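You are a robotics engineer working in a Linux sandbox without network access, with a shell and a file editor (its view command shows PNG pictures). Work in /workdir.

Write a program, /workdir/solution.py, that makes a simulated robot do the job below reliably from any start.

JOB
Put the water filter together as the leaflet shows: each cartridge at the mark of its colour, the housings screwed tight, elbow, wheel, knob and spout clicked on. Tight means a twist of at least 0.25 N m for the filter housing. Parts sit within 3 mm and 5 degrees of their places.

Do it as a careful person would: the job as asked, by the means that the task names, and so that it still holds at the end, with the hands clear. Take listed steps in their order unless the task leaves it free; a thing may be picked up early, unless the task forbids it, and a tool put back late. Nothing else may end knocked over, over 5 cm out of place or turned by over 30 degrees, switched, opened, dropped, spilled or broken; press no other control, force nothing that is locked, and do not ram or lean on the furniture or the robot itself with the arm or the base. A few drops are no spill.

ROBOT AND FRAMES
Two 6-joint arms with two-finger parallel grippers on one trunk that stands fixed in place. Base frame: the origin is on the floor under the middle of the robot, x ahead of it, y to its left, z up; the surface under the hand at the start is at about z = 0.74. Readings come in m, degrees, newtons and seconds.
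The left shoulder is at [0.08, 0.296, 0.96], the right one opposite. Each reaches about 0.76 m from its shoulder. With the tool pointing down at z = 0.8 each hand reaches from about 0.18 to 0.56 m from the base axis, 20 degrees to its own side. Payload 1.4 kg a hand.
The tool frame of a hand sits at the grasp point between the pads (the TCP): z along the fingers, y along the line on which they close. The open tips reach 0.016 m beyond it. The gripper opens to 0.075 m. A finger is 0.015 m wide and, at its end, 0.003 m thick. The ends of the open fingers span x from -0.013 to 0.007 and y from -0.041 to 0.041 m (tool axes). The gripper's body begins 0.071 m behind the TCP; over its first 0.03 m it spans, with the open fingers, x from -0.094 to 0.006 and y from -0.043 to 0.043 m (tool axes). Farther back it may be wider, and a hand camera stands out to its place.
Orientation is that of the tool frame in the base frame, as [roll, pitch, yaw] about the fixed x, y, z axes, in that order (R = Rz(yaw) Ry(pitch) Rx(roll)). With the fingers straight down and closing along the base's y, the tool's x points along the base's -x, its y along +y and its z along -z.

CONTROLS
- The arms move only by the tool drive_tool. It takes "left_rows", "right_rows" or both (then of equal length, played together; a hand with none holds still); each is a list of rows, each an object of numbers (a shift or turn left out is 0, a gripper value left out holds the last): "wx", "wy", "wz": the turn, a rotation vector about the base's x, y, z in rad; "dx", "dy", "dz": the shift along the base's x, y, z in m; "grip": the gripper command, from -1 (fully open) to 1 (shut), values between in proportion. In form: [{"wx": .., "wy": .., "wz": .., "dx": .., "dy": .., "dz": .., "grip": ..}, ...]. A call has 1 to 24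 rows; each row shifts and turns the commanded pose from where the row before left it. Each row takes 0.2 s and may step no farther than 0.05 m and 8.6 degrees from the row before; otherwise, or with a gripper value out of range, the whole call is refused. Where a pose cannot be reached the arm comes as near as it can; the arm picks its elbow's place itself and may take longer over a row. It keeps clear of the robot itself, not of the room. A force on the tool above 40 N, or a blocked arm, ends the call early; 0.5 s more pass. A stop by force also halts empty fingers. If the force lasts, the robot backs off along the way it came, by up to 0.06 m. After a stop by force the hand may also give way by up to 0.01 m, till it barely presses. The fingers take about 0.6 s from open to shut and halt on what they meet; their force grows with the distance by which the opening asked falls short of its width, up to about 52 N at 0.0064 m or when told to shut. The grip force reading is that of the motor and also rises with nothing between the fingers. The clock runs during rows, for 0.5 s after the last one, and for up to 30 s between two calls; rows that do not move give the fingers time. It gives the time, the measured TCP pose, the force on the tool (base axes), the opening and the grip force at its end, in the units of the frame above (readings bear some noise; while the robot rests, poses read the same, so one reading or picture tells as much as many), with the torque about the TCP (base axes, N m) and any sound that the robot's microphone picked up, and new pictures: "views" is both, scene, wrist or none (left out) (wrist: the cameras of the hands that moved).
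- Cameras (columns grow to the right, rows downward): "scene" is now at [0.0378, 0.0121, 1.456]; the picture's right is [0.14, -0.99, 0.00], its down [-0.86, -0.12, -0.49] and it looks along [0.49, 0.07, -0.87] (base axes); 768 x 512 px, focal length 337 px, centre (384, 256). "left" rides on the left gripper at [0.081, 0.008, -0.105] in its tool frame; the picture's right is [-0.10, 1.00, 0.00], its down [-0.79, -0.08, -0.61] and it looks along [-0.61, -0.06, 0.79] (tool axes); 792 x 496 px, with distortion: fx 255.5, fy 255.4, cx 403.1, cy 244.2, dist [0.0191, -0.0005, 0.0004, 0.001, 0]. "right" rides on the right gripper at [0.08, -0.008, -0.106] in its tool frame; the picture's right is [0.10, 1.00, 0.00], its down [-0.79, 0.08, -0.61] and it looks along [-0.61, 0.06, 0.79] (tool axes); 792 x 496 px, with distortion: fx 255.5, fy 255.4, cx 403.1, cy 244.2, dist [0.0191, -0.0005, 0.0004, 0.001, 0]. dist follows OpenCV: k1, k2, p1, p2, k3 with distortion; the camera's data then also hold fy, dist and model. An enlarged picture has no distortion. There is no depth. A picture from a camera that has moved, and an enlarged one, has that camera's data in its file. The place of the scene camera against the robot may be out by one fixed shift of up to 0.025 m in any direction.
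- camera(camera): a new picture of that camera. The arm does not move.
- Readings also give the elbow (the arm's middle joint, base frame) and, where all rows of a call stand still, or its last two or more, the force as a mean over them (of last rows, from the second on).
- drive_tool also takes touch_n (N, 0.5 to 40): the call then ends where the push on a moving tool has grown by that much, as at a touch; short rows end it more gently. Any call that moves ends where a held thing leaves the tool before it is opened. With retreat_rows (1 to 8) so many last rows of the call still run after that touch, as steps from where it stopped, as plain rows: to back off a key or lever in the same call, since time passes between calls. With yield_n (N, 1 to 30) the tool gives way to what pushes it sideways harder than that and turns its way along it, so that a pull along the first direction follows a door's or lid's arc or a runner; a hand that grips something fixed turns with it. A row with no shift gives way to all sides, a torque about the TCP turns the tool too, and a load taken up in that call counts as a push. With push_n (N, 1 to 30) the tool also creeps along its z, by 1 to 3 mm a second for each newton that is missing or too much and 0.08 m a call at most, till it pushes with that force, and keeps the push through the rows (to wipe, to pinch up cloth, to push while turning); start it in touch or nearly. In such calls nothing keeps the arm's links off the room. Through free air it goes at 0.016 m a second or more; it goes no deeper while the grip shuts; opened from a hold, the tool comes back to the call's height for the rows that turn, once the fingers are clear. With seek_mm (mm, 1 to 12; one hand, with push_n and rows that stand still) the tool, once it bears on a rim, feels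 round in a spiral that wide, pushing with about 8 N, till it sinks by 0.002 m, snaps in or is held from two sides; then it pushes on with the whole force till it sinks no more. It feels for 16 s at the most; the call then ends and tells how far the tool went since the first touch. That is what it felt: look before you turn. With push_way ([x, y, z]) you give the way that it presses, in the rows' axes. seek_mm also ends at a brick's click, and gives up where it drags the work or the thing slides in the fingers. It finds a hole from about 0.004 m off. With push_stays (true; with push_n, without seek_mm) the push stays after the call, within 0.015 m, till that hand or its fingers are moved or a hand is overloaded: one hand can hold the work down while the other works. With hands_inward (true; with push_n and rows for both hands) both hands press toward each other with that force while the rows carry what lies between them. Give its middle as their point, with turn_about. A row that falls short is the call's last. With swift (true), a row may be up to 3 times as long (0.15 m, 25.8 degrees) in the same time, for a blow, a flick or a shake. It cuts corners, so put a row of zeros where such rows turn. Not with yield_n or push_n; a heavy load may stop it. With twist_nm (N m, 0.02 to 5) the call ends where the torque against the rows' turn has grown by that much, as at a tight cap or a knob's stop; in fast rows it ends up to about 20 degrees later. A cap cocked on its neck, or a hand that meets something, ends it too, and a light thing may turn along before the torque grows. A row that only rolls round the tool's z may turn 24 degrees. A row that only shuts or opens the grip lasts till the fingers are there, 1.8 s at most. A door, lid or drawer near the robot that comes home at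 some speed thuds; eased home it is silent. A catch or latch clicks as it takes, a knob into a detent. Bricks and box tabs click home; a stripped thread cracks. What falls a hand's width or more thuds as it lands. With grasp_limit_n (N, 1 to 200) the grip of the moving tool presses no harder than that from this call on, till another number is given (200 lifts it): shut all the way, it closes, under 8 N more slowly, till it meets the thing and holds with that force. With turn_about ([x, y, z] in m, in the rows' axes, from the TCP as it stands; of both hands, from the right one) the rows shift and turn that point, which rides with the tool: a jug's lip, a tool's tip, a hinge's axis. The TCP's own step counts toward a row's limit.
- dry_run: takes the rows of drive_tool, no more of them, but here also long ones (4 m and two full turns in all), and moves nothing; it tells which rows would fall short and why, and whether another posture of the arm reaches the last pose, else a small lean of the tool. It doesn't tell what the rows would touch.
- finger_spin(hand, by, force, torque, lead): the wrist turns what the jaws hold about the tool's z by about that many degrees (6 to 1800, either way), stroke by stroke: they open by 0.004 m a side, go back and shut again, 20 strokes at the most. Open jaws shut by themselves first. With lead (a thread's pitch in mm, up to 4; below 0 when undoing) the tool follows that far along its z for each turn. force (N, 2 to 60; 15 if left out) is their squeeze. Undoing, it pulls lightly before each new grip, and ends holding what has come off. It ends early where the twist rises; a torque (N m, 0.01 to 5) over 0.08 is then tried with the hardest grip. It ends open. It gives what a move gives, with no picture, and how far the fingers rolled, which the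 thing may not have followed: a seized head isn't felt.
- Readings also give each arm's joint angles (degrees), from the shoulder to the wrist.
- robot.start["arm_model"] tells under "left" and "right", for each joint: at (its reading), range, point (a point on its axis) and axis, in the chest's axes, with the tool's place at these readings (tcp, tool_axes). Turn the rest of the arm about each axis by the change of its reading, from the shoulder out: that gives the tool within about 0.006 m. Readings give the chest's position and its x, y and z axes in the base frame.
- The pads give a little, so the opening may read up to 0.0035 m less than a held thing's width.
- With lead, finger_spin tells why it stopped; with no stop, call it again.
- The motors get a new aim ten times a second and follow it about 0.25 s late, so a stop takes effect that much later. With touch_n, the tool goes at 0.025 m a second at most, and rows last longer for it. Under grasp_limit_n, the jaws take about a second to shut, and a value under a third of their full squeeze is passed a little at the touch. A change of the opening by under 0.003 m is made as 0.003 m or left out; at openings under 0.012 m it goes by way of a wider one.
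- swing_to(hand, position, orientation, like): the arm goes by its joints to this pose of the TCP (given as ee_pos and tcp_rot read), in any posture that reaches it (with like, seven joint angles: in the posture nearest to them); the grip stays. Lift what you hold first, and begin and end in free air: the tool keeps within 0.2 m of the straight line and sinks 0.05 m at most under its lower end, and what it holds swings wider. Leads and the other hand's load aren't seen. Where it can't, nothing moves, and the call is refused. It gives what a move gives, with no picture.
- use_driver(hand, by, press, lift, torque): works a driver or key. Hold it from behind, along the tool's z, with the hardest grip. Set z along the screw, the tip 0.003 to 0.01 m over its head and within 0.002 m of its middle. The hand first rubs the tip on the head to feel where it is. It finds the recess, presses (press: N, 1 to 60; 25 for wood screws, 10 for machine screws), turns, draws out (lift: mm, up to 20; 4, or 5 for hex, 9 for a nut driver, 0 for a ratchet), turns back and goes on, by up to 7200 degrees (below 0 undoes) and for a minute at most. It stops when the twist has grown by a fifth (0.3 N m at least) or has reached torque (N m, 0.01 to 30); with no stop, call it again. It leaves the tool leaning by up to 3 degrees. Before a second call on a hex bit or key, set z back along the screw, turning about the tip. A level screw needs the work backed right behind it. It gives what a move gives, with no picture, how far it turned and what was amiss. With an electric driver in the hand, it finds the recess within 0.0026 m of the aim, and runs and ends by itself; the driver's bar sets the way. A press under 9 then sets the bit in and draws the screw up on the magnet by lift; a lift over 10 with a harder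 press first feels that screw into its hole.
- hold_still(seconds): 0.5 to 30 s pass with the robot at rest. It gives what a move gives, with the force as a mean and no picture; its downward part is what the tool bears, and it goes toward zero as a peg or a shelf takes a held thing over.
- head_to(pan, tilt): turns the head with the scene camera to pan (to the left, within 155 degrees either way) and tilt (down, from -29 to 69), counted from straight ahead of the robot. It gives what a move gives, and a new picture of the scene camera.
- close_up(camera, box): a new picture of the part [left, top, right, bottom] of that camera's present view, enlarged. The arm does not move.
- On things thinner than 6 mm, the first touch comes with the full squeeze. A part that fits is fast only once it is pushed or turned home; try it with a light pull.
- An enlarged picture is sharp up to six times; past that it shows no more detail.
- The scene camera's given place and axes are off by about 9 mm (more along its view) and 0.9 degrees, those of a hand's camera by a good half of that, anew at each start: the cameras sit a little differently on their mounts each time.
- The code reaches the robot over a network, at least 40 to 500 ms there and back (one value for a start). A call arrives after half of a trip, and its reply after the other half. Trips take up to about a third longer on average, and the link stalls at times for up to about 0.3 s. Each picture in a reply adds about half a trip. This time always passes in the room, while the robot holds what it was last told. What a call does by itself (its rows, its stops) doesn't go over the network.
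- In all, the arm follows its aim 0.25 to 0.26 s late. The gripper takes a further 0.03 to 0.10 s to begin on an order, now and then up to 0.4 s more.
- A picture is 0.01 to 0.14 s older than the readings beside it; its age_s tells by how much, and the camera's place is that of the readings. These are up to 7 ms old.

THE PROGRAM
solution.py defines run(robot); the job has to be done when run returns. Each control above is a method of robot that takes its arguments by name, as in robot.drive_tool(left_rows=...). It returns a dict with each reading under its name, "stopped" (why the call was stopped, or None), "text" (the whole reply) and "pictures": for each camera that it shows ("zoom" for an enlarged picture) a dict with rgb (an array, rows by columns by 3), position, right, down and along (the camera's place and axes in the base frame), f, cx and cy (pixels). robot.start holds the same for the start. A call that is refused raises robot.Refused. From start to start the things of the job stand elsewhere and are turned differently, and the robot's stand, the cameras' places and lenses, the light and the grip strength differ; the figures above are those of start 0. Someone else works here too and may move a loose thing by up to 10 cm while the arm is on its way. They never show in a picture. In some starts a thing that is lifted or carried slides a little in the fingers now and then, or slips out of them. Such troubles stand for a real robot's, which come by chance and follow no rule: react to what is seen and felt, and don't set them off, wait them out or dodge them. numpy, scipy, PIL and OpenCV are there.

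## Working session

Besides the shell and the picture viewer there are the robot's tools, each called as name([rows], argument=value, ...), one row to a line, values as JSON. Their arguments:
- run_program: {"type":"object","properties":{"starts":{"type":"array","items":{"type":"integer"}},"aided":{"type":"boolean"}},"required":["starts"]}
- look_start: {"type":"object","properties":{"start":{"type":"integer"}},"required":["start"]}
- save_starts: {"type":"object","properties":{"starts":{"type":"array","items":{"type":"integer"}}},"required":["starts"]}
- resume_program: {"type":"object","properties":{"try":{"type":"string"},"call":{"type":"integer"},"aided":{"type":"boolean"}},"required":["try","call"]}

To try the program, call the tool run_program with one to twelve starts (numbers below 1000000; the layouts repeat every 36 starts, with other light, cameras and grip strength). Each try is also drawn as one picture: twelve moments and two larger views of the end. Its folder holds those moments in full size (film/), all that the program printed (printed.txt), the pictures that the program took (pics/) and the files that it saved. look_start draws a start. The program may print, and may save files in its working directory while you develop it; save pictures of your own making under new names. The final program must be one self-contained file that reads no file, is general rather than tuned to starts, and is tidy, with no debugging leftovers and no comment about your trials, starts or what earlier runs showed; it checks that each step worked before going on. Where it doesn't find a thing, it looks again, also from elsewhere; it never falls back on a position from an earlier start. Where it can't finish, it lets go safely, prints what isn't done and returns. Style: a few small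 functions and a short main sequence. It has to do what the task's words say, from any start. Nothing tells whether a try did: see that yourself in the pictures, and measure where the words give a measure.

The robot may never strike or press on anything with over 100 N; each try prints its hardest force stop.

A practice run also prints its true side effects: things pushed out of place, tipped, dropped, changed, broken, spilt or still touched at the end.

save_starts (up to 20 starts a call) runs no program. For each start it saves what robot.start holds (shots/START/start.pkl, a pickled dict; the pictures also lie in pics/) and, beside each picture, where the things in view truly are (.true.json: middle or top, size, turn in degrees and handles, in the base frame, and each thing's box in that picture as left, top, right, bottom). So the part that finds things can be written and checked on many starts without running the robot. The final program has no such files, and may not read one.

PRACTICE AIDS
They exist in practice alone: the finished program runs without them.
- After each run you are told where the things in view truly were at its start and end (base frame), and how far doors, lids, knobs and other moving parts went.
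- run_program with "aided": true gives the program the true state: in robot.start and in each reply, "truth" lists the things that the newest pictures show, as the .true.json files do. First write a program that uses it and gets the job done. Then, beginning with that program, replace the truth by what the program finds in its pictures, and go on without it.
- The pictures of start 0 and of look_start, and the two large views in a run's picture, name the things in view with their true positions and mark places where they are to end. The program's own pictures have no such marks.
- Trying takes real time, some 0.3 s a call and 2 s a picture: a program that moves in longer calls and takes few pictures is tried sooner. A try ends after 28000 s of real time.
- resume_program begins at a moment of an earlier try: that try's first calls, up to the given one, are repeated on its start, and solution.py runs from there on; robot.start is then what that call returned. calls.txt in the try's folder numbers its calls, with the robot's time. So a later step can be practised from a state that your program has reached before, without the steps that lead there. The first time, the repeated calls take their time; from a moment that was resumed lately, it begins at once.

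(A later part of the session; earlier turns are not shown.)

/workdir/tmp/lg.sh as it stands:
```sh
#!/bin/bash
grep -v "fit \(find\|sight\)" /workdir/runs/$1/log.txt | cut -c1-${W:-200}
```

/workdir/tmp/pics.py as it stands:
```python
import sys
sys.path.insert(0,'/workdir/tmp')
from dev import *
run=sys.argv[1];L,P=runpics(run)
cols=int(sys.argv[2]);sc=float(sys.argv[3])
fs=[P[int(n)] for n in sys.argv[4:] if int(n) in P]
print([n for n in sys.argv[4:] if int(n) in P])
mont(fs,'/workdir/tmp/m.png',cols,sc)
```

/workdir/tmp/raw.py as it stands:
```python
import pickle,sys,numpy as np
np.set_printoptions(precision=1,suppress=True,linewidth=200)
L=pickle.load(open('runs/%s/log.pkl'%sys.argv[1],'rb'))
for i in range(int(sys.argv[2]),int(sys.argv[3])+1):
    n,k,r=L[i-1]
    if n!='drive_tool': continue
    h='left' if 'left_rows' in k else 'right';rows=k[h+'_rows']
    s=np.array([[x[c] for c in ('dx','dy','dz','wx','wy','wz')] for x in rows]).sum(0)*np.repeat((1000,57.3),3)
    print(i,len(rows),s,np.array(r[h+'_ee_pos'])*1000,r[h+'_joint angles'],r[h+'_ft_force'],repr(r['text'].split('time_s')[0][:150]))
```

run_program(starts=[500,501,502,503,504,505,506,507,508,509,510,511])

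```text
start 500: the program ran to its end; ended at 2248 s after 1413 calls; force stops 0; side effects: none; picture: runs/040_start500/film.png
truly, at the start (base frame, m): filter base middle [0.62, 0.054, 0.769], turned 84.0 degrees; sealing ring middle [0.469, 0.073, 0.756], turned -84.0 degrees; sediment cartridge middle [0.625, 0.366, 0.785], turned -110.0 degrees; sealing ring middle [0.478, -0.017, 0.756], turned -84.0 degrees; carbon cartridge middle [0.657, 0.471, 0.785], turned 108.0 degrees; sealing ring middle [0.487, -0.107, 0.756], turned -84.0 degrees; mineral cartridge middle [0.527, 0.335, 0.785], turned 100.0 degrees; filter housing middle [0.627, -0.212, 0.8], turned -77.0 degrees; filter housing middle [0.407, -0.329, 0.768], turned 169.0 degrees; filter housing middle [0.525, -0.353, 0.768], turned 34.0 degrees; inlet elbow middle [0.491, 0.206, 0.749], turned 128.0 degrees; month wheel middle [0.481, 0.278, 0.746], turned -151.0 degrees; flow knob middle [0.336, -0.155, 0.751], turned -115.0 degrees; swan neck spout middle [0.731, -0.299, 0.829], turned 9.0 degrees
truly, at the end (base frame, m): filter base middle [0.62, 0.054, 0.769], turned 84.0 degrees; sealing ring middle [0.626, 0.124, 0.777], turned -106.0 degrees; sediment cartridge middle [0.611, -0.045, 0.82], turned -143.0 degrees; sealing ring middle [0.619, 0.04, 0.777], turned -115.0 degrees; carbon cartridge middle [0.619, 0.039, 0.82], turned 66.0 degrees; sealing ring middle [0.611, -0.045, 0.777], turned -71.0 degrees; mineral cartridge middle [0.627, 0.124, 0.82], turned 77.0 degrees; filter housing middle [0.627, 0.124, 0.839], turned -33.0 degrees; filter housing middle [0.61, -0.045, 0.839], turned -79.0 degrees; filter housing middle [0.619, 0.039, 0.839], turned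 157.0 degrees; inlet elbow middle [0.575, -0.12, 0.792], turned 84.0 degrees; month wheel middle [0.631, -0.118, 0.782], turned -162.0 degrees; flow knob middle [0.664, 0.211, 0.786], turned -65.0 degrees; swan neck spout middle [0.643, 0.212, 0.86], turned 84.0 degrees
The water filter is put together. setbacks 0

start 501: the program ran to its end; ended at 1785 s after 1299 calls; force stops 0; side effects: none; picture: runs/040_start501/film.png
truly, at the start (base frame, m): filter base middle [0.611, 0.028, 0.769], turned 87.0 degrees; sealing ring middle [0.478, 0.185, 0.756], turned -107.0 degrees; sediment cartridge middle [0.636, 0.266, 0.785], turned -95.0 degrees; sealing ring middle [0.452, 0.099, 0.756], turned -107.0 degrees; carbon cartridge middle [0.627, 0.409, 0.785], turned -48.0 degrees; sealing ring middle [0.426, 0.013, 0.756], turned -107.0 degrees; mineral cartridge middle [0.494, 0.464, 0.785], turned 47.0 degrees; filter housing middle [0.521, -0.257, 0.768], turned 107.0 degrees; filter housing middle [0.387, -0.28, 0.768], turned 26.0 degrees; filter housing middle [0.503, -0.441, 0.768], turned -155.0 degrees; inlet elbow middle [0.533, 0.336, 0.749], turned 35.0 degrees; month wheel middle [0.386, 0.312, 0.746], turned 145.0 degrees; flow knob middle [0.47, -0.099, 0.751], turned 9.0 degrees; swan neck spout middle [0.72, -0.301, 0.829], turned 32.0 degrees; seal rest middle [0.452, 0.099, 0.747], turned -107.0 degrees
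truly, at the end (base frame, m): filter base middle [0.612, 0.028, 0.769], turned 87.0 degrees; sealing ring middle [0.615, 0.098, 0.777], turned -109.0 degrees; sediment cartridge middle [0.607, -0.072, 0.82], turned -121.0 degrees; sealing ring middle [0.61, 0.014, 0.777], turned -114.0 degrees; carbon cartridge middle [0.611, 0.013, 0.82], turned -88.0 degrees; sealing ring middle [0.607, -0.071, 0.777], turned -143.0 degrees; mineral cartridge middle [0.615, 0.098, 0.82], turned 9.0 degrees; filter housing middle [0.611, 0.013, 0.839], turned -143.0 degrees; filter housing middle [0.615, 0.098, 0.839], turned -156.0 degrees; filter housing middle [0.606, -0.072, 0.839], turned 120.0 degrees; inlet elbow middle [0.574, -0.147, 0.792], turned 87.0 degrees; month wheel middle [0.631, -0.143, 0.782], turned 128.0 degrees; flow knob middle [0.648, 0.187, 0.786], turned 41.0 degrees; swan neck spout middle [0.628, 0.189, 0.86], turned 89.0 degrees
The water filter is put together. setbacks 0

start 502: the program ran to its end; ended at 1734 s after 1223 calls; force stops 0; side effects: none; picture: runs/040_start502/film.png
truly, at the start (base frame, m): filter base middle [0.494, 0.079, 0.769], turned -87.0 degrees; sealing ring middle [0.285, 0.205, 0.756], turned -80.0 degrees; sediment cartridge middle [0.557, 0.333, 0.785], turned -157.0 degrees; sealing ring middle [0.302, 0.117, 0.756], turned -80.0 degrees; carbon cartridge middle [0.647, 0.38, 0.785], turned 109.0 degrees; sealing ring middle [0.318, 0.028, 0.756], turned -80.0 degrees; mineral cartridge middle [0.415, 0.419, 0.785], turned 154.0 degrees; filter housing middle [0.341, -0.168, 0.768], turned -23.0 degrees; filter housing middle [0.244, -0.296, 0.768], turned 151.0 degrees; filter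 housing middle [0.391, -0.393, 0.768], turned 85.0 degrees; inlet elbow middle [0.384, 0.345, 0.749], turned 120.0 degrees; month wheel middle [0.233, 0.344, 0.746], turned -35.0 degrees; flow knob middle [0.22, -0.197, 0.751], turned -116.0 degrees; swan neck spout middle [0.528, -0.229, 0.829], turned -10.0 degrees; seal rest middle [0.302, 0.117, 0.747], turned -80.0 degrees; spout block middle [0.535, -0.187, 0.757], turned -100.0 degrees
truly, at the end (base frame, m): filter base middle [0.494, 0.079, 0.769], turned -87.0 degrees; sealing ring middle [0.489, 0.179, 0.777], turned -75.0 degrees; sediment cartridge middle [0.488, 0.179, 0.82], turned -175.0 degrees; sealing ring middle [0.493, 0.094, 0.777], turned -118.0 degrees; carbon cartridge middle [0.493, 0.094, 0.82], turned 79.0 degrees; sealing ring middle [0.497, 0.009, 0.777], turned -164.0 degrees; mineral cartridge middle [0.497, 0.009, 0.82], turned 101.0 degrees; filter housing middle [0.489, 0.179, 0.839], turned -170.0 degrees; filter housing middle [0.493, 0.094, 0.839], turned -170.0 degrees; filter housing middle [0.497, 0.009, 0.839], turned -152.0 degrees; inlet elbow middle [0.513, 0.257, 0.792], turned -86.0 degrees; month wheel middle [0.458, 0.247, 0.782], turned 34.0 degrees; flow knob middle [0.474, -0.082, 0.786], turned -44.0 degrees; swan neck spout middle [0.494, -0.081, 0.86], turned -87.0 degrees
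The water filter is put together. setbacks 0

start 503: the program ran to its end; ended at 2046 s after 1244 calls; force stops 0; side effects: none; picture: runs/040_start503/film.png
truly, at the start (base frame, m): filter base middle [0.554, -0.049, 0.769], turned -89.0 degrees; sealing ring middle [0.365, 0.049, 0.756], turned -72.0 degrees; sediment cartridge middle [0.661, 0.184, 0.785], turned -179.0 degrees; sealing ring middle [0.394, -0.037, 0.756], turned -72.0 degrees; carbon cartridge middle [0.686, 0.285, 0.785], turned -91.0 degrees; sealing ring middle [0.422, -0.122, 0.756], turned -72.0 degrees; mineral cartridge middle [0.383, 0.278, 0.785], turned 8.0 degrees; filter housing middle [0.406, -0.31, 0.768], turned -82.0 degrees; filter housing middle [0.34, -0.453, 0.768], turned -37.0 degrees; filter housing middle [0.535, -0.493, 0.768], turned 9.0 degrees; inlet elbow middle [0.506, 0.209, 0.749], turned -59.0 degrees; month wheel middle [0.328, 0.184, 0.746], turned -67.0 degrees; flow knob middle [0.328, -0.228, 0.751], turned -99.0 degrees; swan neck spout middle [0.599, -0.352, 0.829], turned -4.0 degrees; seal rest middle [0.394, -0.037, 0.747], turned -72.0 degrees; spout block middle [0.602, -0.31, 0.757], turned -94.0 degrees
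truly, at the end (base frame, m): filter base middle [0.554, -0.05, 0.769], turned -89.0 degrees; sealing ring middle [0.552, 0.051, 0.777], turned -58.0 degrees; sediment cartridge middle [0.552, 0.051, 0.82], turned 163.0 degrees; sealing ring middle [0.554, -0.036, 0.777], turned -63.0 degrees; carbon cartridge middle [0.554, -0.035, 0.82], turned -122.0 degrees; sealing ring middle [0.555, -0.119, 0.777], turned -66.0 degrees; mineral cartridge middle [0.555, -0.12, 0.82], turned -38.0 degrees; filter housing middle [0.552, 0.05, 0.839], turned -163.0 degrees; filter housing middle [0.554, -0.035, 0.839], turned -179.0 degrees; filter housing middle [0.555, -0.12, 0.839], turned -164.0 degrees; inlet elbow middle [0.579, 0.128, 0.792], turned -89.0 degrees; month wheel middle [0.523, 0.12, 0.782], turned 49.0 degrees; flow knob middle [0.529, -0.21, 0.786], turned -123.0 degrees; swan neck spout middle [0.549, -0.209, 0.86], turned -89.0 degrees
The water filter is put together. setbacks 0

start 504: the program ran to its end; ended at 249 s after 248 calls; force stops 0; side effects: wf seal2 is still touched; picture: runs/040_start504/film.png
truly, at the start (base frame, m): filter base middle [0.539, 0.164, 0.769], turned -102.0 degrees; sealing ring middle [0.361, 0.284, 0.756], turned -88.0 degrees; sediment cartridge middle [0.681, 0.314, 0.785], turned 174.0 degrees; sealing ring middle [0.363, 0.194, 0.756], turned -88.0 degrees; carbon cartridge middle [0.542, 0.433, 0.785], turned 151.0 degrees; sealing ring middle [0.366, 0.104, 0.756], turned -88.0 degrees; mineral cartridge middle [0.384, 0.499, 0.785], turned 166.0 degrees; filter housing middle [0.453, -0.138, 0.768], turned -99.0 degrees; filter housing middle [0.311, -0.211, 0.768], turned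 -63.0 degrees; filter housing middle [0.504, -0.37, 0.768], turned -15.0 degrees; inlet elbow middle [0.411, 0.426, 0.749], turned 93.0 degrees; month wheel middle [0.277, 0.304, 0.746], turned 21.0 degrees; flow knob middle [0.357, -0.064, 0.751], turned -175.0 degrees; swan neck spout middle [0.587, -0.159, 0.829], turned 11.0 degrees; seal rest middle [0.363, 0.194, 0.747], turned -88.0 degrees; spout block middle [0.579, -0.118, 0.757], turned -79.0 degrees
truly, at the end (base frame, m): filter base middle [0.539, 0.164, 0.769], turned -102.0 degrees; sealing ring middle [0.361, 0.283, 0.756], turned -88.0 degrees; sediment cartridge middle [0.681, 0.314, 0.785], turned 174.0 degrees; sealing ring middle [0.364, 0.193, 0.756], turned -88.0 degrees; carbon cartridge middle [0.542, 0.433, 0.785], turned 151.0 degrees; sealing ring middle [0.369, 0.142, 0.779], turned -116.0 degrees; mineral cartridge middle [0.384, 0.499, 0.785], turned 166.0 degrees; filter housing middle [0.453, -0.138, 0.768], turned -99.0 degrees; filter housing middle [0.311, -0.211, 0.768], turned -63.0 degrees; filter housing middle [0.504, -0.37, 0.768], turned -15.0 degrees; inlet elbow middle [0.411, 0.426, 0.749], turned 93.0 degrees; month wheel middle [0.277, 0.304, 0.746], turned 21.0 degrees; flow knob middle [0.357, -0.064, 0.751], turned -175.0 degrees; swan neck spout middle [0.587, -0.159, 0.829], turned 11.0 degrees; seal rest middle [0.364, 0.193, 0.747], turned -88.0 degrees; spout block middle [0.579, -0.118, 0.757], turned -79.0 degrees
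Stopped: the left arm cannot reach there.
Not mounted: ring, ring, ring, housing, housing, housing, white cartridge, black cartridge, green cartridge, wheel, knob, spout, elbow setbacks 14

start 505: the program ran to its end; ended at 1735 s after 1191 calls; force stops 0; side effects: none; picture: runs/040_start505/film.png
truly, at the start (base frame, m): filter base middle [0.595, 0.123, 0.769], turned 99.0 degrees; sealing ring middle [0.423, 0.207, 0.756], turned -94.0 degrees; sediment cartridge middle [0.402, 0.329, 0.785], turned 64.0 degrees; sealing ring middle [0.417, 0.117, 0.756], turned -94.0 degrees; carbon cartridge middle [0.606, 0.408, 0.785], turned -69.0 degrees; sealing ring middle [0.411, 0.027, 0.756], turned -94.0 degrees; mineral cartridge middle [0.359, 0.534, 0.785], turned 111.0 degrees; filter housing middle [0.419, -0.092, 0.768], turned -11.0 degrees; filter housing middle [0.314, -0.239, 0.768], turned 95.0 degrees; filter housing middle [0.465, -0.211, 0.768], turned 91.0 degrees; inlet elbow middle [0.357, 0.401, 0.749], turned 28.0 degrees; month wheel middle [0.319, 0.3, 0.746], turned -91.0 degrees; flow knob middle [0.319, 0.057, 0.751], turned 145.0 degrees; swan neck spout middle [0.586, -0.245, 0.829], turned 9.0 degrees; seal rest middle [0.417, 0.117, 0.747], turned -94.0 degrees; spout block middle [0.58, -0.204, 0.757], turned -81.0 degrees
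truly, at the end (base frame, m): filter base middle [0.595, 0.123, 0.769], turned 99.0 degrees; sealing ring middle [0.584, 0.192, 0.777], turned -101.0 degrees; sediment cartridge middle [0.611, 0.024, 0.82], turned 32.0 degrees; sealing ring middle [0.598, 0.108, 0.777], turned -105.0 degrees; carbon cartridge middle [0.597, 0.108, 0.82], turned -99.0 degrees; sealing ring middle [0.611, 0.024, 0.777], turned -111.0 degrees; mineral cartridge middle [0.584, 0.192, 0.82], turned 54.0 degrees; filter housing middle [0.584, 0.192, 0.839], turned -156.0 degrees; filter housing middle [0.611, 0.024, 0.839], turned -160.0 degrees; filter housing middle [0.597, 0.108, 0.839], turned -150.0 degrees; inlet elbow middle [0.595, -0.057, 0.792], turned 98.0 degrees; month wheel middle [0.649, -0.041, 0.782], turned -152.0 degrees; flow knob middle [0.597, 0.285, 0.786], turned -172.0 degrees; swan neck spout middle [0.577, 0.283, 0.86], turned 100.0 degrees
The water filter is put together. setbacks 0

start 506: the program ran to its end; ended at 1677 s after 1276 calls; force stops 0; side effects: none; picture: runs/040_start506/film.png
truly, at the start (base frame, m): filter base middle [0.534, 0.142, 0.769], turned -84.0 degrees; sealing ring middle [0.381, 0.18, 0.756], turned -88.0 degrees; sediment cartridge middle [0.497, 0.436, 0.785], turned -1.0 degrees; sealing ring middle [0.383, 0.09, 0.756], turned -88.0 degrees; carbon cartridge middle [0.616, 0.415, 0.785], turned -62.0 degrees; sealing ring middle [0.386, 0.0, 0.756], turned -88.0 degrees; mineral cartridge middle [0.445, 0.558, 0.785], turned 61.0 degrees; filter housing middle [0.485, -0.13, 0.768], turned 165.0 degrees; filter housing middle [0.325, -0.348, 0.768], turned 163.0 degrees; filter housing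 middle [0.548, -0.315, 0.768], turned 140.0 degrees; inlet elbow middle [0.359, 0.351, 0.749], turned 9.0 degrees; month wheel middle [0.402, 0.269, 0.746], turned 48.0 degrees; flow knob middle [0.317, 0.035, 0.751], turned -40.0 degrees; swan neck spout middle [0.656, -0.209, 0.829], turned 21.0 degrees; seal rest middle [0.383, 0.09, 0.747], turned -88.0 degrees
truly, at the end (base frame, m): filter base middle [0.534, 0.142, 0.769], turned -84.0 degrees; sealing ring middle [0.524, 0.242, 0.777], turned -96.0 degrees; sediment cartridge middle [0.524, 0.242, 0.82], turned -24.0 degrees; sealing ring middle [0.533, 0.157, 0.777], turned -100.0 degrees; carbon cartridge middle [0.532, 0.157, 0.82], turned -94.0 degrees; sealing ring middle [0.541, 0.073, 0.777], turned -110.0 degrees; mineral cartridge middle [0.542, 0.072, 0.82], turned 4.0 degrees; filter housing middle [0.525, 0.242, 0.839], turned 86.0 degrees; filter housing middle [0.541, 0.073, 0.839], turned 101.0 degrees; filter housing middle [0.533, 0.157, 0.839], turned -26.0 degrees; inlet elbow middle [0.545, 0.321, 0.792], turned -85.0 degrees; month wheel middle [0.49, 0.309, 0.782], turned 76.0 degrees; flow knob middle [0.522, -0.02, 0.786], turned -66.0 degrees; swan neck spout middle [0.543, -0.018, 0.86], turned -84.0 degrees
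The water filter is put together. setbacks 1

start 507: the program ran to its end; ended at 1779 s after 1248 calls; force stops 0; side effects: none; picture: runs/040_start507/film.png
truly, at the start (base frame, m): filter base middle [0.534, -0.054, 0.769], turned -90.0 degrees; sealing ring middle [0.321, 0.057, 0.756], turned -102.0 degrees; sediment cartridge middle [0.398, 0.162, 0.785], turned -159.0 degrees; sealing ring middle [0.303, -0.031, 0.756], turned -102.0 degrees; carbon cartridge middle [0.658, 0.319, 0.785], turned 18.0 degrees; sealing ring middle [0.285, -0.119, 0.756], turned -102.0 degrees; mineral cartridge middle [0.434, 0.369, 0.785], turned 78.0 degrees; filter housing middle [0.475, -0.373, 0.768], turned 94.0 degrees; filter housing middle [0.256, -0.481, 0.768], turned 69.0 degrees; filter housing middle [0.5, -0.515, 0.768], turned -9.0 degrees; inlet elbow middle [0.435, 0.301, 0.749], turned 80.0 degrees; month wheel middle [0.381, 0.269, 0.746], turned -148.0 degrees; flow knob middle [0.314, -0.235, 0.751], turned -50.0 degrees; swan neck spout middle [0.617, -0.413, 0.829], turned 25.0 degrees; seal rest middle [0.303, -0.031, 0.747], turned -102.0 degrees; spout block middle [0.599, -0.374, 0.757], turned -65.0 degrees
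truly, at the end (base frame, m): filter base middle [0.533, -0.054, 0.769], turned -90.0 degrees; sealing ring middle [0.534, 0.047, 0.777], turned -128.0 degrees; sediment cartridge middle [0.534, 0.046, 0.82], turned -162.0 degrees; sealing ring middle [0.534, -0.04, 0.777], turned -145.0 degrees; carbon cartridge middle [0.534, -0.039, 0.82], turned -20.0 degrees; sealing ring middle [0.533, -0.124, 0.777], turned -49.0 degrees; mineral cartridge middle [0.533, -0.124, 0.82], turned 24.0 degrees; filter housing middle [0.534, 0.046, 0.839], turned -162.0 degrees; filter housing middle [0.533, -0.124, 0.839], turned -168.0 degrees; filter housing middle [0.533, -0.039, 0.839], turned -179.0 degrees; inlet elbow middle [0.562, 0.123, 0.792], turned -90.0 degrees; month wheel middle [0.506, 0.116, 0.782], turned -75.0 degrees; flow knob middle [0.505, -0.214, 0.786], turned -68.0 degrees; swan neck spout middle [0.525, -0.213, 0.86], turned -91.0 degrees
The water filter is put together. setbacks 0

start 508: the program ran to its end; ended at 2743 s after 1729 calls; force stops 0; side effects: none; picture: runs/040_start508/film.png
truly, at the start (base frame, m): filter base middle [0.487, 0.159, 0.769], turned -94.0 degrees; sealing ring middle [0.243, 0.209, 0.756], turned -92.0 degrees; sediment cartridge middle [0.466, 0.428, 0.785], turned -130.0 degrees; sealing ring middle [0.24, 0.119, 0.756], turned -92.0 degrees; carbon cartridge middle [0.364, 0.493, 0.785], turned 157.0 degrees; sealing ring middle [0.237, 0.029, 0.756], turned -92.0 degrees; mineral cartridge middle [0.366, 0.568, 0.785], turned -3.0 degrees; filter housing middle [0.368, -0.03, 0.8], turned -95.0 degrees; filter housing middle [0.271, -0.291, 0.768], turned -176.0 degrees; filter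 housing middle [0.275, -0.171, 0.768], turned 149.0 degrees; inlet elbow middle [0.35, 0.271, 0.749], turned -138.0 degrees; month wheel middle [0.324, 0.372, 0.746], turned -90.0 degrees; flow knob middle [0.293, -0.066, 0.751], turned -48.0 degrees; swan neck spout middle [0.547, -0.218, 0.829], turned 36.0 degrees; seal rest middle [0.24, 0.119, 0.747], turned -92.0 degrees; spout block middle [0.523, -0.184, 0.757], turned -54.0 degrees
truly, at the end (base frame, m): filter base middle [0.487, 0.159, 0.769], turned -94.0 degrees; sealing ring middle [0.493, 0.258, 0.777], turned -48.0 degrees; sediment cartridge middle [0.493, 0.258, 0.82], turned -151.0 degrees; sealing ring middle [0.488, 0.174, 0.777], turned -6.0 degrees; carbon cartridge middle [0.488, 0.173, 0.82], turned 108.0 degrees; sealing ring middle [0.483, 0.089, 0.777], turned 43.0 degrees; mineral cartridge middle [0.483, 0.088, 0.82], turned -81.0 degrees; filter housing middle [0.493, 0.258, 0.839], turned -57.0 degrees; filter housing middle [0.483, 0.089, 0.839], turned -147.0 degrees; filter housing middle [0.488, 0.174, 0.839], turned -141.0 degrees; inlet elbow middle [0.526, 0.334, 0.792], turned -93.0 degrees; month wheel middle [0.47, 0.33, 0.782], turned -53.0 degrees; flow knob middle [0.449, 0.001, 0.786], turned -23.0 degrees; swan neck spout middle [0.47, 0.0, 0.86], turned -94.0 degrees
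The water filter is put together. setbacks 3

start 509: the program ran to its end; ended at 2036 s after 1381 calls; force stops 0; side effects: none; picture: runs/040_start509/film.png
truly, at the start (base frame, m): filter base middle [0.591, -0.002, 0.769], turned -75.0 degrees; sealing ring middle [0.407, 0.125, 0.756], turned -92.0 degrees; sediment cartridge middle [0.698, 0.33, 0.785], turned -166.0 degrees; sealing ring middle [0.404, 0.035, 0.756], turned -92.0 degrees; carbon cartridge middle [0.688, 0.443, 0.785], turned -141.0 degrees; sealing ring middle [0.4, -0.055, 0.756], turned -92.0 degrees; mineral cartridge middle [0.478, 0.399, 0.785], turned -86.0 degrees; filter housing middle [0.542, -0.295, 0.8], turned -87.0 degrees; filter housing middle [0.38, -0.418, 0.768], turned -161.0 degrees; filter housing middle [0.51, -0.431, 0.768], turned -70.0 degrees; inlet elbow middle [0.65, 0.269, 0.749], turned -35.0 degrees; month wheel middle [0.436, 0.317, 0.746], turned 10.0 degrees; flow knob middle [0.397, -0.254, 0.751], turned -50.0 degrees; swan neck spout middle [0.646, -0.32, 0.829], turned -36.0 degrees; seal rest middle [0.404, 0.035, 0.747], turned -92.0 degrees
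truly, at the end (base frame, m): filter base middle [0.592, -0.001, 0.769], turned -75.0 degrees; sealing ring middle [0.566, 0.095, 0.777], turned -111.0 degrees; sediment cartridge middle [0.566, 0.096, 0.82], turned 167.0 degrees; sealing ring middle [0.587, 0.013, 0.777], turned -116.0 degrees; carbon cartridge middle [0.588, 0.013, 0.82], turned 176.0 degrees; sealing ring middle [0.61, -0.068, 0.777], turned -72.0 degrees; mineral cartridge middle [0.609, -0.069, 0.82], turned -133.0 degrees; filter housing middle [0.566, 0.095, 0.839], turned -68.0 degrees; filter housing middle [0.609, -0.069, 0.839], turned -11.0 degrees; filter housing middle [0.588, 0.013, 0.839], turned -174.0 degrees; inlet elbow middle [0.574, 0.177, 0.792], turned -75.0 degrees; month wheel middle [0.522, 0.156, 0.782], turned -17.0 degrees; flow knob middle [0.605, -0.163, 0.786], turned -48.0 degrees; swan neck spout middle [0.624, -0.157, 0.86], turned -77.0 degrees
The water filter is put together. setbacks 3

start 510: the program ran to its end; ended at 1932 s after 1213 calls; force stops 0; side effects: none; picture: runs/040_start510/film.png
truly, at the start (base frame, m): filter base middle [0.567, 0.006, 0.769], turned 85.0 degrees; sealing ring middle [0.377, 0.051, 0.756], turned -85.0 degrees; sediment cartridge middle [0.733, 0.173, 0.785], turned -127.0 degrees; sealing ring middle [0.385, -0.039, 0.756], turned -85.0 degrees; carbon cartridge middle [0.684, 0.353, 0.785], turned 49.0 degrees; sealing ring middle [0.393, -0.129, 0.756], turned -85.0 degrees; mineral cartridge middle [0.462, 0.311, 0.785], turned -146.0 degrees; filter housing middle [0.647, -0.254, 0.8], turned -94.0 degrees; filter housing middle [0.363, -0.488, 0.768], turned -62.0 degrees; filter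 housing middle [0.469, -0.555, 0.768], turned 104.0 degrees; inlet elbow middle [0.59, 0.298, 0.749], turned 162.0 degrees; month wheel middle [0.406, 0.141, 0.746], turned 159.0 degrees; flow knob middle [0.361, -0.267, 0.751], turned -81.0 degrees; swan neck spout middle [0.63, -0.386, 0.829], turned 6.0 degrees; seal rest middle [0.385, -0.039, 0.747], turned -85.0 degrees; spout block middle [0.626, -0.344, 0.757], turned -84.0 degrees
truly, at the end (base frame, m): filter base middle [0.567, 0.006, 0.769], turned 85.0 degrees; sealing ring middle [0.573, 0.076, 0.777], turned -114.0 degrees; sediment cartridge middle [0.558, -0.094, 0.82], turned -130.0 degrees; sealing ring middle [0.566, -0.01, 0.777], turned -61.0 degrees; carbon cartridge middle [0.565, -0.009, 0.82], turned 9.0 degrees; sealing ring middle [0.557, -0.093, 0.777], turned -68.0 degrees; mineral cartridge middle [0.573, 0.076, 0.82], turned -176.0 degrees; filter housing middle [0.573, 0.076, 0.839], turned -67.0 degrees; filter housing middle [0.565, -0.009, 0.839], turned 169.0 degrees; filter housing middle [0.558, -0.094, 0.839], turned -99.0 degrees; inlet elbow middle [0.523, -0.168, 0.792], turned 84.0 degrees; month wheel middle [0.579, -0.166, 0.782], turned -179.0 degrees; flow knob middle [0.609, 0.163, 0.786], turned -33.0 degrees; swan neck spout middle [0.589, 0.164, 0.86], turned 84.0 degrees
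The water filter is put together. setbacks 0

start 511: the program ran to its end; ended at 1708 s after 1184 calls; force stops 0; side effects: none; picture: runs/040_start511/film.png
truly, at the start (base frame, m): filter base middle [0.56, -0.023, 0.769], turned 87.0 degrees; sealing ring middle [0.373, 0.073, 0.756], turned -96.0 degrees; sediment cartridge middle [0.589, 0.25, 0.785], turned -45.0 degrees; sealing ring middle [0.364, -0.017, 0.756], turned -96.0 degrees; carbon cartridge middle [0.609, 0.385, 0.785], turned 173.0 degrees; sealing ring middle [0.354, -0.106, 0.756], turned -96.0 degrees; mineral cartridge middle [0.508, 0.267, 0.785], turned -164.0 degrees; filter housing middle [0.408, -0.269, 0.768], turned -39.0 degrees; filter housing middle [0.285, -0.438, 0.768], turned -30.0 degrees; filter housing middle [0.455, -0.414, 0.768], turned -7.0 degrees; inlet elbow middle [0.406, 0.164, 0.749], turned 85.0 degrees; month wheel middle [0.257, 0.235, 0.746], turned -152.0 degrees; flow knob middle [0.273, -0.147, 0.751], turned 32.0 degrees; swan neck spout middle [0.606, -0.359, 0.829], turned 15.0 degrees; seal rest middle [0.364, -0.017, 0.747], turned -96.0 degrees; spout block middle [0.595, -0.318, 0.757], turned -75.0 degrees
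truly, at the end (base frame, m): filter base middle [0.56, -0.023, 0.769], turned 87.0 degrees; sealing ring middle [0.564, 0.048, 0.777], turned -118.0 degrees; sediment cartridge middle [0.555, -0.123, 0.82], turned -77.0 degrees; sealing ring middle [0.558, -0.039, 0.777], turned -147.0 degrees; carbon cartridge middle [0.559, -0.038, 0.82], turned 132.0 degrees; sealing ring middle [0.555, -0.122, 0.777], turned -68.0 degrees; mineral cartridge middle [0.563, 0.047, 0.82], turned 175.0 degrees; filter housing middle [0.563, 0.047, 0.839], turned 91.0 degrees; filter housing middle [0.555, -0.123, 0.839], turned -172.0 degrees; filter housing middle [0.559, -0.038, 0.839], turned 152.0 degrees; inlet elbow middle [0.523, -0.198, 0.792], turned 86.0 degrees; month wheel middle [0.58, -0.194, 0.782], turned -160.0 degrees; flow knob middle [0.595, 0.135, 0.786], turned 91.0 degrees; swan neck spout middle [0.575, 0.137, 0.86], turned 88.0 degrees
The water filter is put together. setbacks 1
```

```bash
cd /workdir; W=200 tmp/lg.sh 040_start504 | grep -v "fit strayed" | head -60; for s in 506 508 509 511; do echo "== $s"; grep -E "SETBACK|=== STEP" runs/040_start$s/log.txt | grep -B1 SETBACK | cut -c1-200; done
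```

```text
[3 11s] gone [] [] ['base', 'leaflet', 'seal rest', 'spout block', 'ring', 'ring', 'ring', 'housing', 'housing', 'housing', 'white cartridge', 'black cartridge', 'green cartridge', 'wheel', 'knob', 's
[84 118s] marks [[0.43, 0.14, -0.14], [-0.84, 0.11, -0.1], [-0.21, -0.38, -0.45]]
[84 118s] checkpoint 0 call 84
[84 118s] === STEP 0 ring
[100 118s] take ring left h-85 l0 [  0.  -27.4   2. ]
[104 135s]   fit look ring share 0.99 n 184 at [368.79  95.26 754.14] step [-1.74 -0.91  0.05] [-0.26  0.54 -0.15] sd [0.12 0.22 0.4 ]
[106 138s]   fit look ring share 0.98 n 177 at [369.28  96.18 753.98] step [ 0.49  0.93 -0.15] [-0.18  0.22 -0.01] sd [0.1  0.17 0.32]
[109 142s] gripped ring 4.7 err [ 0.4  -1.86  2.51]
[112 146s] bring True h-123 l-0 [0.53 0.09 0.79]
[114 151s]   fit look_at_base base share 0.91 n 205 at [544.39 154.26 740.  ] step [ 0.08 -0.05  0.  ] [-0.    0.    0.01] sd [0.17 0.15 0.1 ]
[115 151s]   fit look_at_base base share 0.87 n 267 at [543.01 156.   738.97] step [-0.88  1.59 -1.08] [0.1  0.28 0.19] sd [0.11 0.11 0.17]
[116 151s]   fit look_in_hand ring share 0.12 n 142 at [528.53  82.16 829.17] step [-0.83 -1.17  0.81] [ 0.08 -0.34 -0.68] sd [0.45 0.51 0.78]
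[116 151s]   fit look_in_hand ring share 0.21 n 140 at [526.01  79.37 831.76] step [-3.47 -4.14  3.21] [-6.27  3.36 -0.46] sd [0.55 0.9  1.23]
[116 151s]   fit look_in_hand ring share 0.26 n 131 at [525.55  79.17 834.92] step [-1.73 -2.26  0.89] [-1.84  0.99 -0.21] sd [0.62 0.78 1.17]
[116 151s]   fit look_in_hand ring share 0.23 n 143 at [526.18  80.64 833.33] step [0.3  1.39 1.53] [-18.75  11.06  -0.16] sd [0.51 1.01 1.16]
[116 151s]   fit look_in_hand ring share 0.63 n 145 at [529.06  82.91 830.59] step [-0.58 -2.   -3.78] [-16.12  11.18  -2.2 ] sd [0.31 0.45 0.81]
[116 151s] bring False h-84 l-77 [0.37 0.1  0.75]
[118 156s]   fit look_in_hand ring share 0.71 n 146 at [450.02 106.15 795.04] step [0.33 0.46 0.32] [ 0.21  0.57 -0.9 ] sd [0.17 0.36 0.54]
[118 156s]   fit look_in_hand ring share 0.68 n 145 at [449.88 105.88 794.53] step [ 0.06 -0.16 -0.37] [ 4.87 -0.95 -1.16] sd [0.16 0.51 0.71]
[118 156s] SETBACK Setback('the left arm cannot reach there') ['persist', 'mount', 'lay', 'fetch', 'set_down', 'descend', 'glide']
[137 158s] bring False h-84 l-76 [0.37 0.1  0.75]
[139 167s]   fit look_in_hand ring share 0.63 n 146 at [429.68 115.99 791.07] step [0.05 0.42 0.41] [ 0.62  0.22 -0.5 ] sd [0.18 0.37 0.5 ]
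[139 167s]   fit look_in_hand ring share 0.65 n 145 at [429.68 115.81 791.52] step [0.06 0.27 0.87] [ 1.21  0.13 -0.67] sd [0.2  0.57 0.67]
[139 167s] SETBACK Setback('the left arm cannot reach there') ['persist', 'mount', 'lay', 'fetch', 'set_down', 'descend', 'glide']
[145 172s]   fit look_in_hand ring share 0.68 n 145 at [423.73 117.38 791.05] step [0.08 0.45 0.2 ] [ 0.61  0.23 -0.32] sd [0.19 0.38 0.51]
[145 172s]   fit look_in_hand ring share 0.69 n 144 at [423.59 117.22 790.16] step [-0.17  0.01 -1.04] [ 4.92 -1.3  -0.53] sd [0.15 0.59 0.62]
[145 172s] SETBACK Setback('the left arm cannot reach there') ['persist', 'stand_back', 'back_off', 'set_down', 'descend', 'glide']
[164 175s] bring False h-84 l-76 [0.37 0.1  0.75]
[166 183s]   fit look_in_hand ring share 0.63 n 147 at [416.04 121.13 790.51] step [0.11 0.54 0.01] [0.39 0.13 0.04] sd [0.15 0.38 0.51]
[166 183s]   fit look_in_hand ring share 0.69 n 144 at [415.84 120.94 789.36] step [-0.19  0.15 -1.55] [ 5.05 -1.48 -0.3 ] sd [0.16 0.61 0.67]
[166 183s] SETBACK Setback('the left arm cannot reach there') ['persist', 'mount', 'lay', 'fetch', 'set_down', 'descend', 'glide']
[172 189s]   fit look_in_hand ring share 0.56 n 144 at [407.64 124.17 788.76] step [0.05 0.37 0.12] [ 0.75 -0.21  0.09] sd [0.22 0.42 0.55]
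[172 189s]   fit look_in_hand ring share 0.68 n 148 at [407.56 124.31 786.99] step [-0.1   0.36 -1.94] [ 5.19 -1.49 -0.25] sd [0.16 0.64 0.66]
[172 189s] SETBACK Setback('the left arm cannot reach there') ['persist', 'stand_back', 'back_off', 'set_down', 'descend', 'glide']
[191 191s] bring False h-84 l-71 [0.37 0.1  0.75]
[193 199s]   fit look_in_hand ring share 0.71 n 149 at [401.44 125.62 785.69] step [-0.04  0.08 -0.35] [-0.   -0.27  0.29] sd [0.15 0.41 0.5 ]
[193 199s]   fit look_in_hand ring share 0.70 n 149 at [401.41 125.65 785.31] step [-0.08  0.1  -0.84] [ 0.25 -0.53  0.26] sd [0.16 0.65 0.62]
[193 199s] SETBACK Setback('the left arm cannot reach there') ['persist', 'mount', 'lay', 'fetch', 'set_down', 'descend', 'glide']
[199 205s]   fit look_in_hand ring share 0.68 n 145 at [395.3  129.   785.31] step [-0.14  0.16 -0.26] [-0.07 -0.42  0.36] sd [0.17 0.42 0.52]
[199 205s]   fit look_in_hand ring share 0.67 n 147 at [395.28 129.05 784.95] step [-0.18  0.21 -0.72] [ 0.17 -0.66  0.31] sd [0.19 0.67 0.72]
[199 205s] SETBACK Setback('the left arm cannot reach there') ['persist', 'stand_back', 'back_off', 'set_down', 'descend', 'glide']
[205 210s]   fit look_in_hand ring share 0.68 n 147 at [391.98 130.16 785.14] step [-0.1   0.25 -0.41] [-0.01 -0.47  0.44] sd [0.18 0.43 0.51]
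[205 210s]   fit look_in_hand ring share 0.65 n 147 at [391.92 130.19 784.75] step [-0.2   0.25 -1.02] [ 0.2  -0.98  0.45] sd [0.16 0.67 0.61]
[205 210s] SETBACK Setback('the left arm cannot reach there') ['persist', 'stand_back', 'back_off', 'set_down', 'descend', 'glide']
[212 216s]   fit look_in_hand ring share 0.68 n 146 at [388.78 130.92 783.54] step [-0.08  0.33 -0.42] [-0.2  -0.57  0.54] sd [0.18 0.42 0.55]
[212 216s]   fit look_in_hand ring share 0.63 n 142 at [388.58 130.34 783.87] step [-0.34 -0.27 -0.46] [-2.55 -1.12  0.95] sd [0.22 0.67 0.84]
[212 216s] SETBACK Setback('the left arm cannot reach there') ['persist', 'stand_back', 'back_off', 'set_down', 'descend', 'glide']
[218 222s]   fit look_in_hand ring share 0.69 n 146 at [384.27 133.45 782.48] step [-0.05  0.38 -0.74] [-0.19 -0.78  0.7 ] sd [0.17 0.43 0.52]
[218 222s]   fit look_in_hand ring share 0.70 n 148 at [384.19 133.58 781.64] step [-0.18  0.47 -1.98] [ 0.37 -1.66  0.69] sd [0.15 0.68 0.58]
[218 222s] SETBACK Setback('the left arm cannot reach there') ['persist', 'stand_back', 'back_off', 'set_down', 'descend', 'glide']
[225 229s]   fit look_in_hand ring share 0.66 n 147 at [381.72 134.27 782.26] step [-0.07  0.47 -0.55] [-0.24 -0.74  0.68] sd [0.2  0.44 0.55]
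[225 229s]   fit look_in_hand ring share 0.61 n 143 at [381.46 133.97 781.8 ] step [-0.4   0.16 -1.44] [-1.63 -1.51  0.91] sd [0.21 0.7  0.76]
[225 229s] SETBACK Setback('the left arm cannot reach there') ['persist', 'stand_back', 'back_off', 'set_down', 'descend', 'glide']
[231 234s]   fit look_in_hand ring share 0.66 n 147 at [377.73 136.08 780.2 ] step [-0.01  0.62 -0.71] [-0.29 -0.53  0.68] sd [0.15 0.43 0.51]
[231 234s]   fit look_in_hand ring share 0.61 n 152 at [377.9  136.64 779.4 ] step [ 0.14  1.28 -1.75] [-1.05 -0.98  0.59] sd [0.19 0.71 0.62]
[231 234s] SETBACK Setback('the left arm cannot reach there') ['persist', 'stand_back', 'back_off', 'set_down', 'descend', 'glide']
[238 241s]   fit look_in_hand ring share 0.59 n 147 at [374.65 137.83 779.89] step [-0.04  0.8  -0.74] [-0.35 -0.44  0.72] sd [0.19 0.45 0.54]
[238 241s]   fit look_in_hand ring share 0.72 n 148 at [374.54 138.04 779.05] step [-0.26  0.88 -2.55] [ 0.11 -2.49  0.94] sd [0.19 0.71 0.61]
[238 241s] SETBACK Setback('the left arm cannot reach there') ['persist', 'stand_back', 'back_off', 'set_down', 'descend', 'glide']
[244 247s]   fit look_in_hand ring share 0.73 n 147 at [372.74 139.36 779.  ] step [-0.13 -0.01 -0.25] [-0.08 -0.58  0.25] sd [0.16 0.43 0.48]
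== 506
[684 806s] === STEP 8 housing
[697 824s] SETBACK Setback('the housing is not where it was') ['persist', 'mount', 'screw', 'stand', 'fetch', 'pick', 'take', 'approach', 'look']
== 508
[180 235s] === STEP 2 ring
[276 345s] SETBACK Setback('the ring hangs on its neck') ['persist', 'mount', 'lay']
--
[788 1124s] === STEP 8 housing
[836 1209s] SETBACK Setback('the right arm was stopped: stopped in row 1 (right hand): the held thing left the tool; the commanded pose is now the measured one') ['persist', 'mount', 'screw', 'stand',
--
[1195 1781s] === STEP 12 spout
[1504 2274s] SETBACK Setback('the spout does not go on') ['persist', 'mount', 'plug', 'insert']
== 509
[755 1021s] === STEP 8 housing
[804 1104s] SETBACK Setback('the right arm was stopped: stopped in row 6 (right hand): the held thing left the tool; the commanded pose is now the measured one') ['persist', 'mount', 'screw', 'stand',
[978 1381s] === STEP 9 elbow
[1021 1449s] SETBACK Setback('the elbow is not where it was') ['persist', 'mount', 'plug', 'fetch', 'pick', 'take', 'approach', 'look']
[1037 1475s] SETBACK Setback('the elbow is not where it was') ['persist', 'mount', 'plug', 'fetch', 'pick', 'take', 'approach', 'look']
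== 511
[401 410s] === STEP 6 housing
[416 428s] SETBACK Setback('the housing is not where it was') ['persist', 'mount', 'screw', 'stand', 'fetch', 'pick', 'take', 'approach', 'look']
```

```bash
cd /workdir && wc -l tmp/t109.out; grep FAIL tmp/t109.out
```

```text
324 tmp/t109.out
```

```bash
cd /workdir && ls runs/040_start504/*.jpg | head -20; python tmp/pics.py 040_start504 3 0.6 104 106 115 116 118 139; python tmp/raw.py 040_start504 107 118 | cut -c1-220
```

```text
runs/040_start504/f0104_look_ring.jpg
runs/040_start504/f0106_look_ring.jpg
runs/040_start504/f0114_look_at_base_base.jpg
runs/040_start504/f0115_look_at_base_base.jpg
runs/040_start504/f0116_look_in_hand_ring.jpg
runs/040_start504/f0118_look_in_hand_ring.jpg
runs/040_start504/f0118_whole_left.jpg
runs/040_start504/f0119_whole_right.jpg
runs/040_start504/f0120_whole_scene.jpg
runs/040_start504/f0123_strayed_base.jpg
runs/040_start504/f0126_strayed_ring.jpg
runs/040_start504/f0127_strayed_ring.jpg
runs/040_start504/f0134_strayed_wheel.jpg
runs/040_start504/f0139_look_in_hand_ring.jpg
runs/040_start504/f0139_whole_left.jpg
runs/040_start504/f0140_whole_right.jpg
runs/040_start504/f0141_whole_scene.jpg
runs/040_start504/f0145_look_in_hand_ring.jpg
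runs/040_start504/f0145_whole_left.jpg
runs/040_start504/f0146_whole_right.jpg
['104', '106', '115', '116', '118', '139']
107 7 [ -0.1   0.5 -31.    0.    0.4  -0.2] [336.6  85.7 769.4] [42.2, 35.7, 0.0, 108.3, 32.7, 88.9, -43.0] [0.1, 0.8, 1.1] ''
108 1 [ 0.1  0.9 -0.5  0.   0.1  0.1] [336.5  87.1 767.7] [42.1, 36.1, 0.0, 108.2, 32.8, 89.0, -43.0] [-1.7, 1.9, 1.2] ''
109 1 [-0. -0.  0. -0. -0.  0.] [334.8  87.3 766. ] [42.2, 36.1, 0.0, 108.5, 32.5, 88.9, -43.0] [0.0, 0.6, -0.4] ''
110 1 [-1.8  0.3  6.   0.2  0.1 -0.1] [333.6  87.7 771.1] [42.3, 35.3, 0.0, 108.5, 33.4, 88.9, -43.0] [0.8, -0.2, -0.6] ''
111 3 [ 0.7 -0.  13.8  0.  -0.1  0.1] [332.7  88.5 783.8] [42.3, 33.7, 0.0, 107.7, 36.2, 88.9, -43.0] [-0.7, 1.3, -1.8] ''
112 5 [ 1.3 -0.1 31.5 -0.2 -0.2  0.1] [334.8  88.1 815. ] [42.1, 30.1, 0.0, 105.1, 42.4, 88.9, -43.2] [0.6, -0.3, -0.6] ''
113 10 [165.8  11.4  22.4   2.   -2.4 -37.5] [500.9  97.3 842.1] [29.6, 49.2, 0.0, 66.0, 61.5, 89.3, -93.3] [-3.7, 2.6, -0.5] ''
117 22 [-192.9   17.7  -57.7   81.    -3.5   24.3] [418.1 105.2 807.2] [38.2, 66.0, 0.0, 50.1, 85.9, 100.5, -62.1] [4.9, -2.9, -0.2] ''
```

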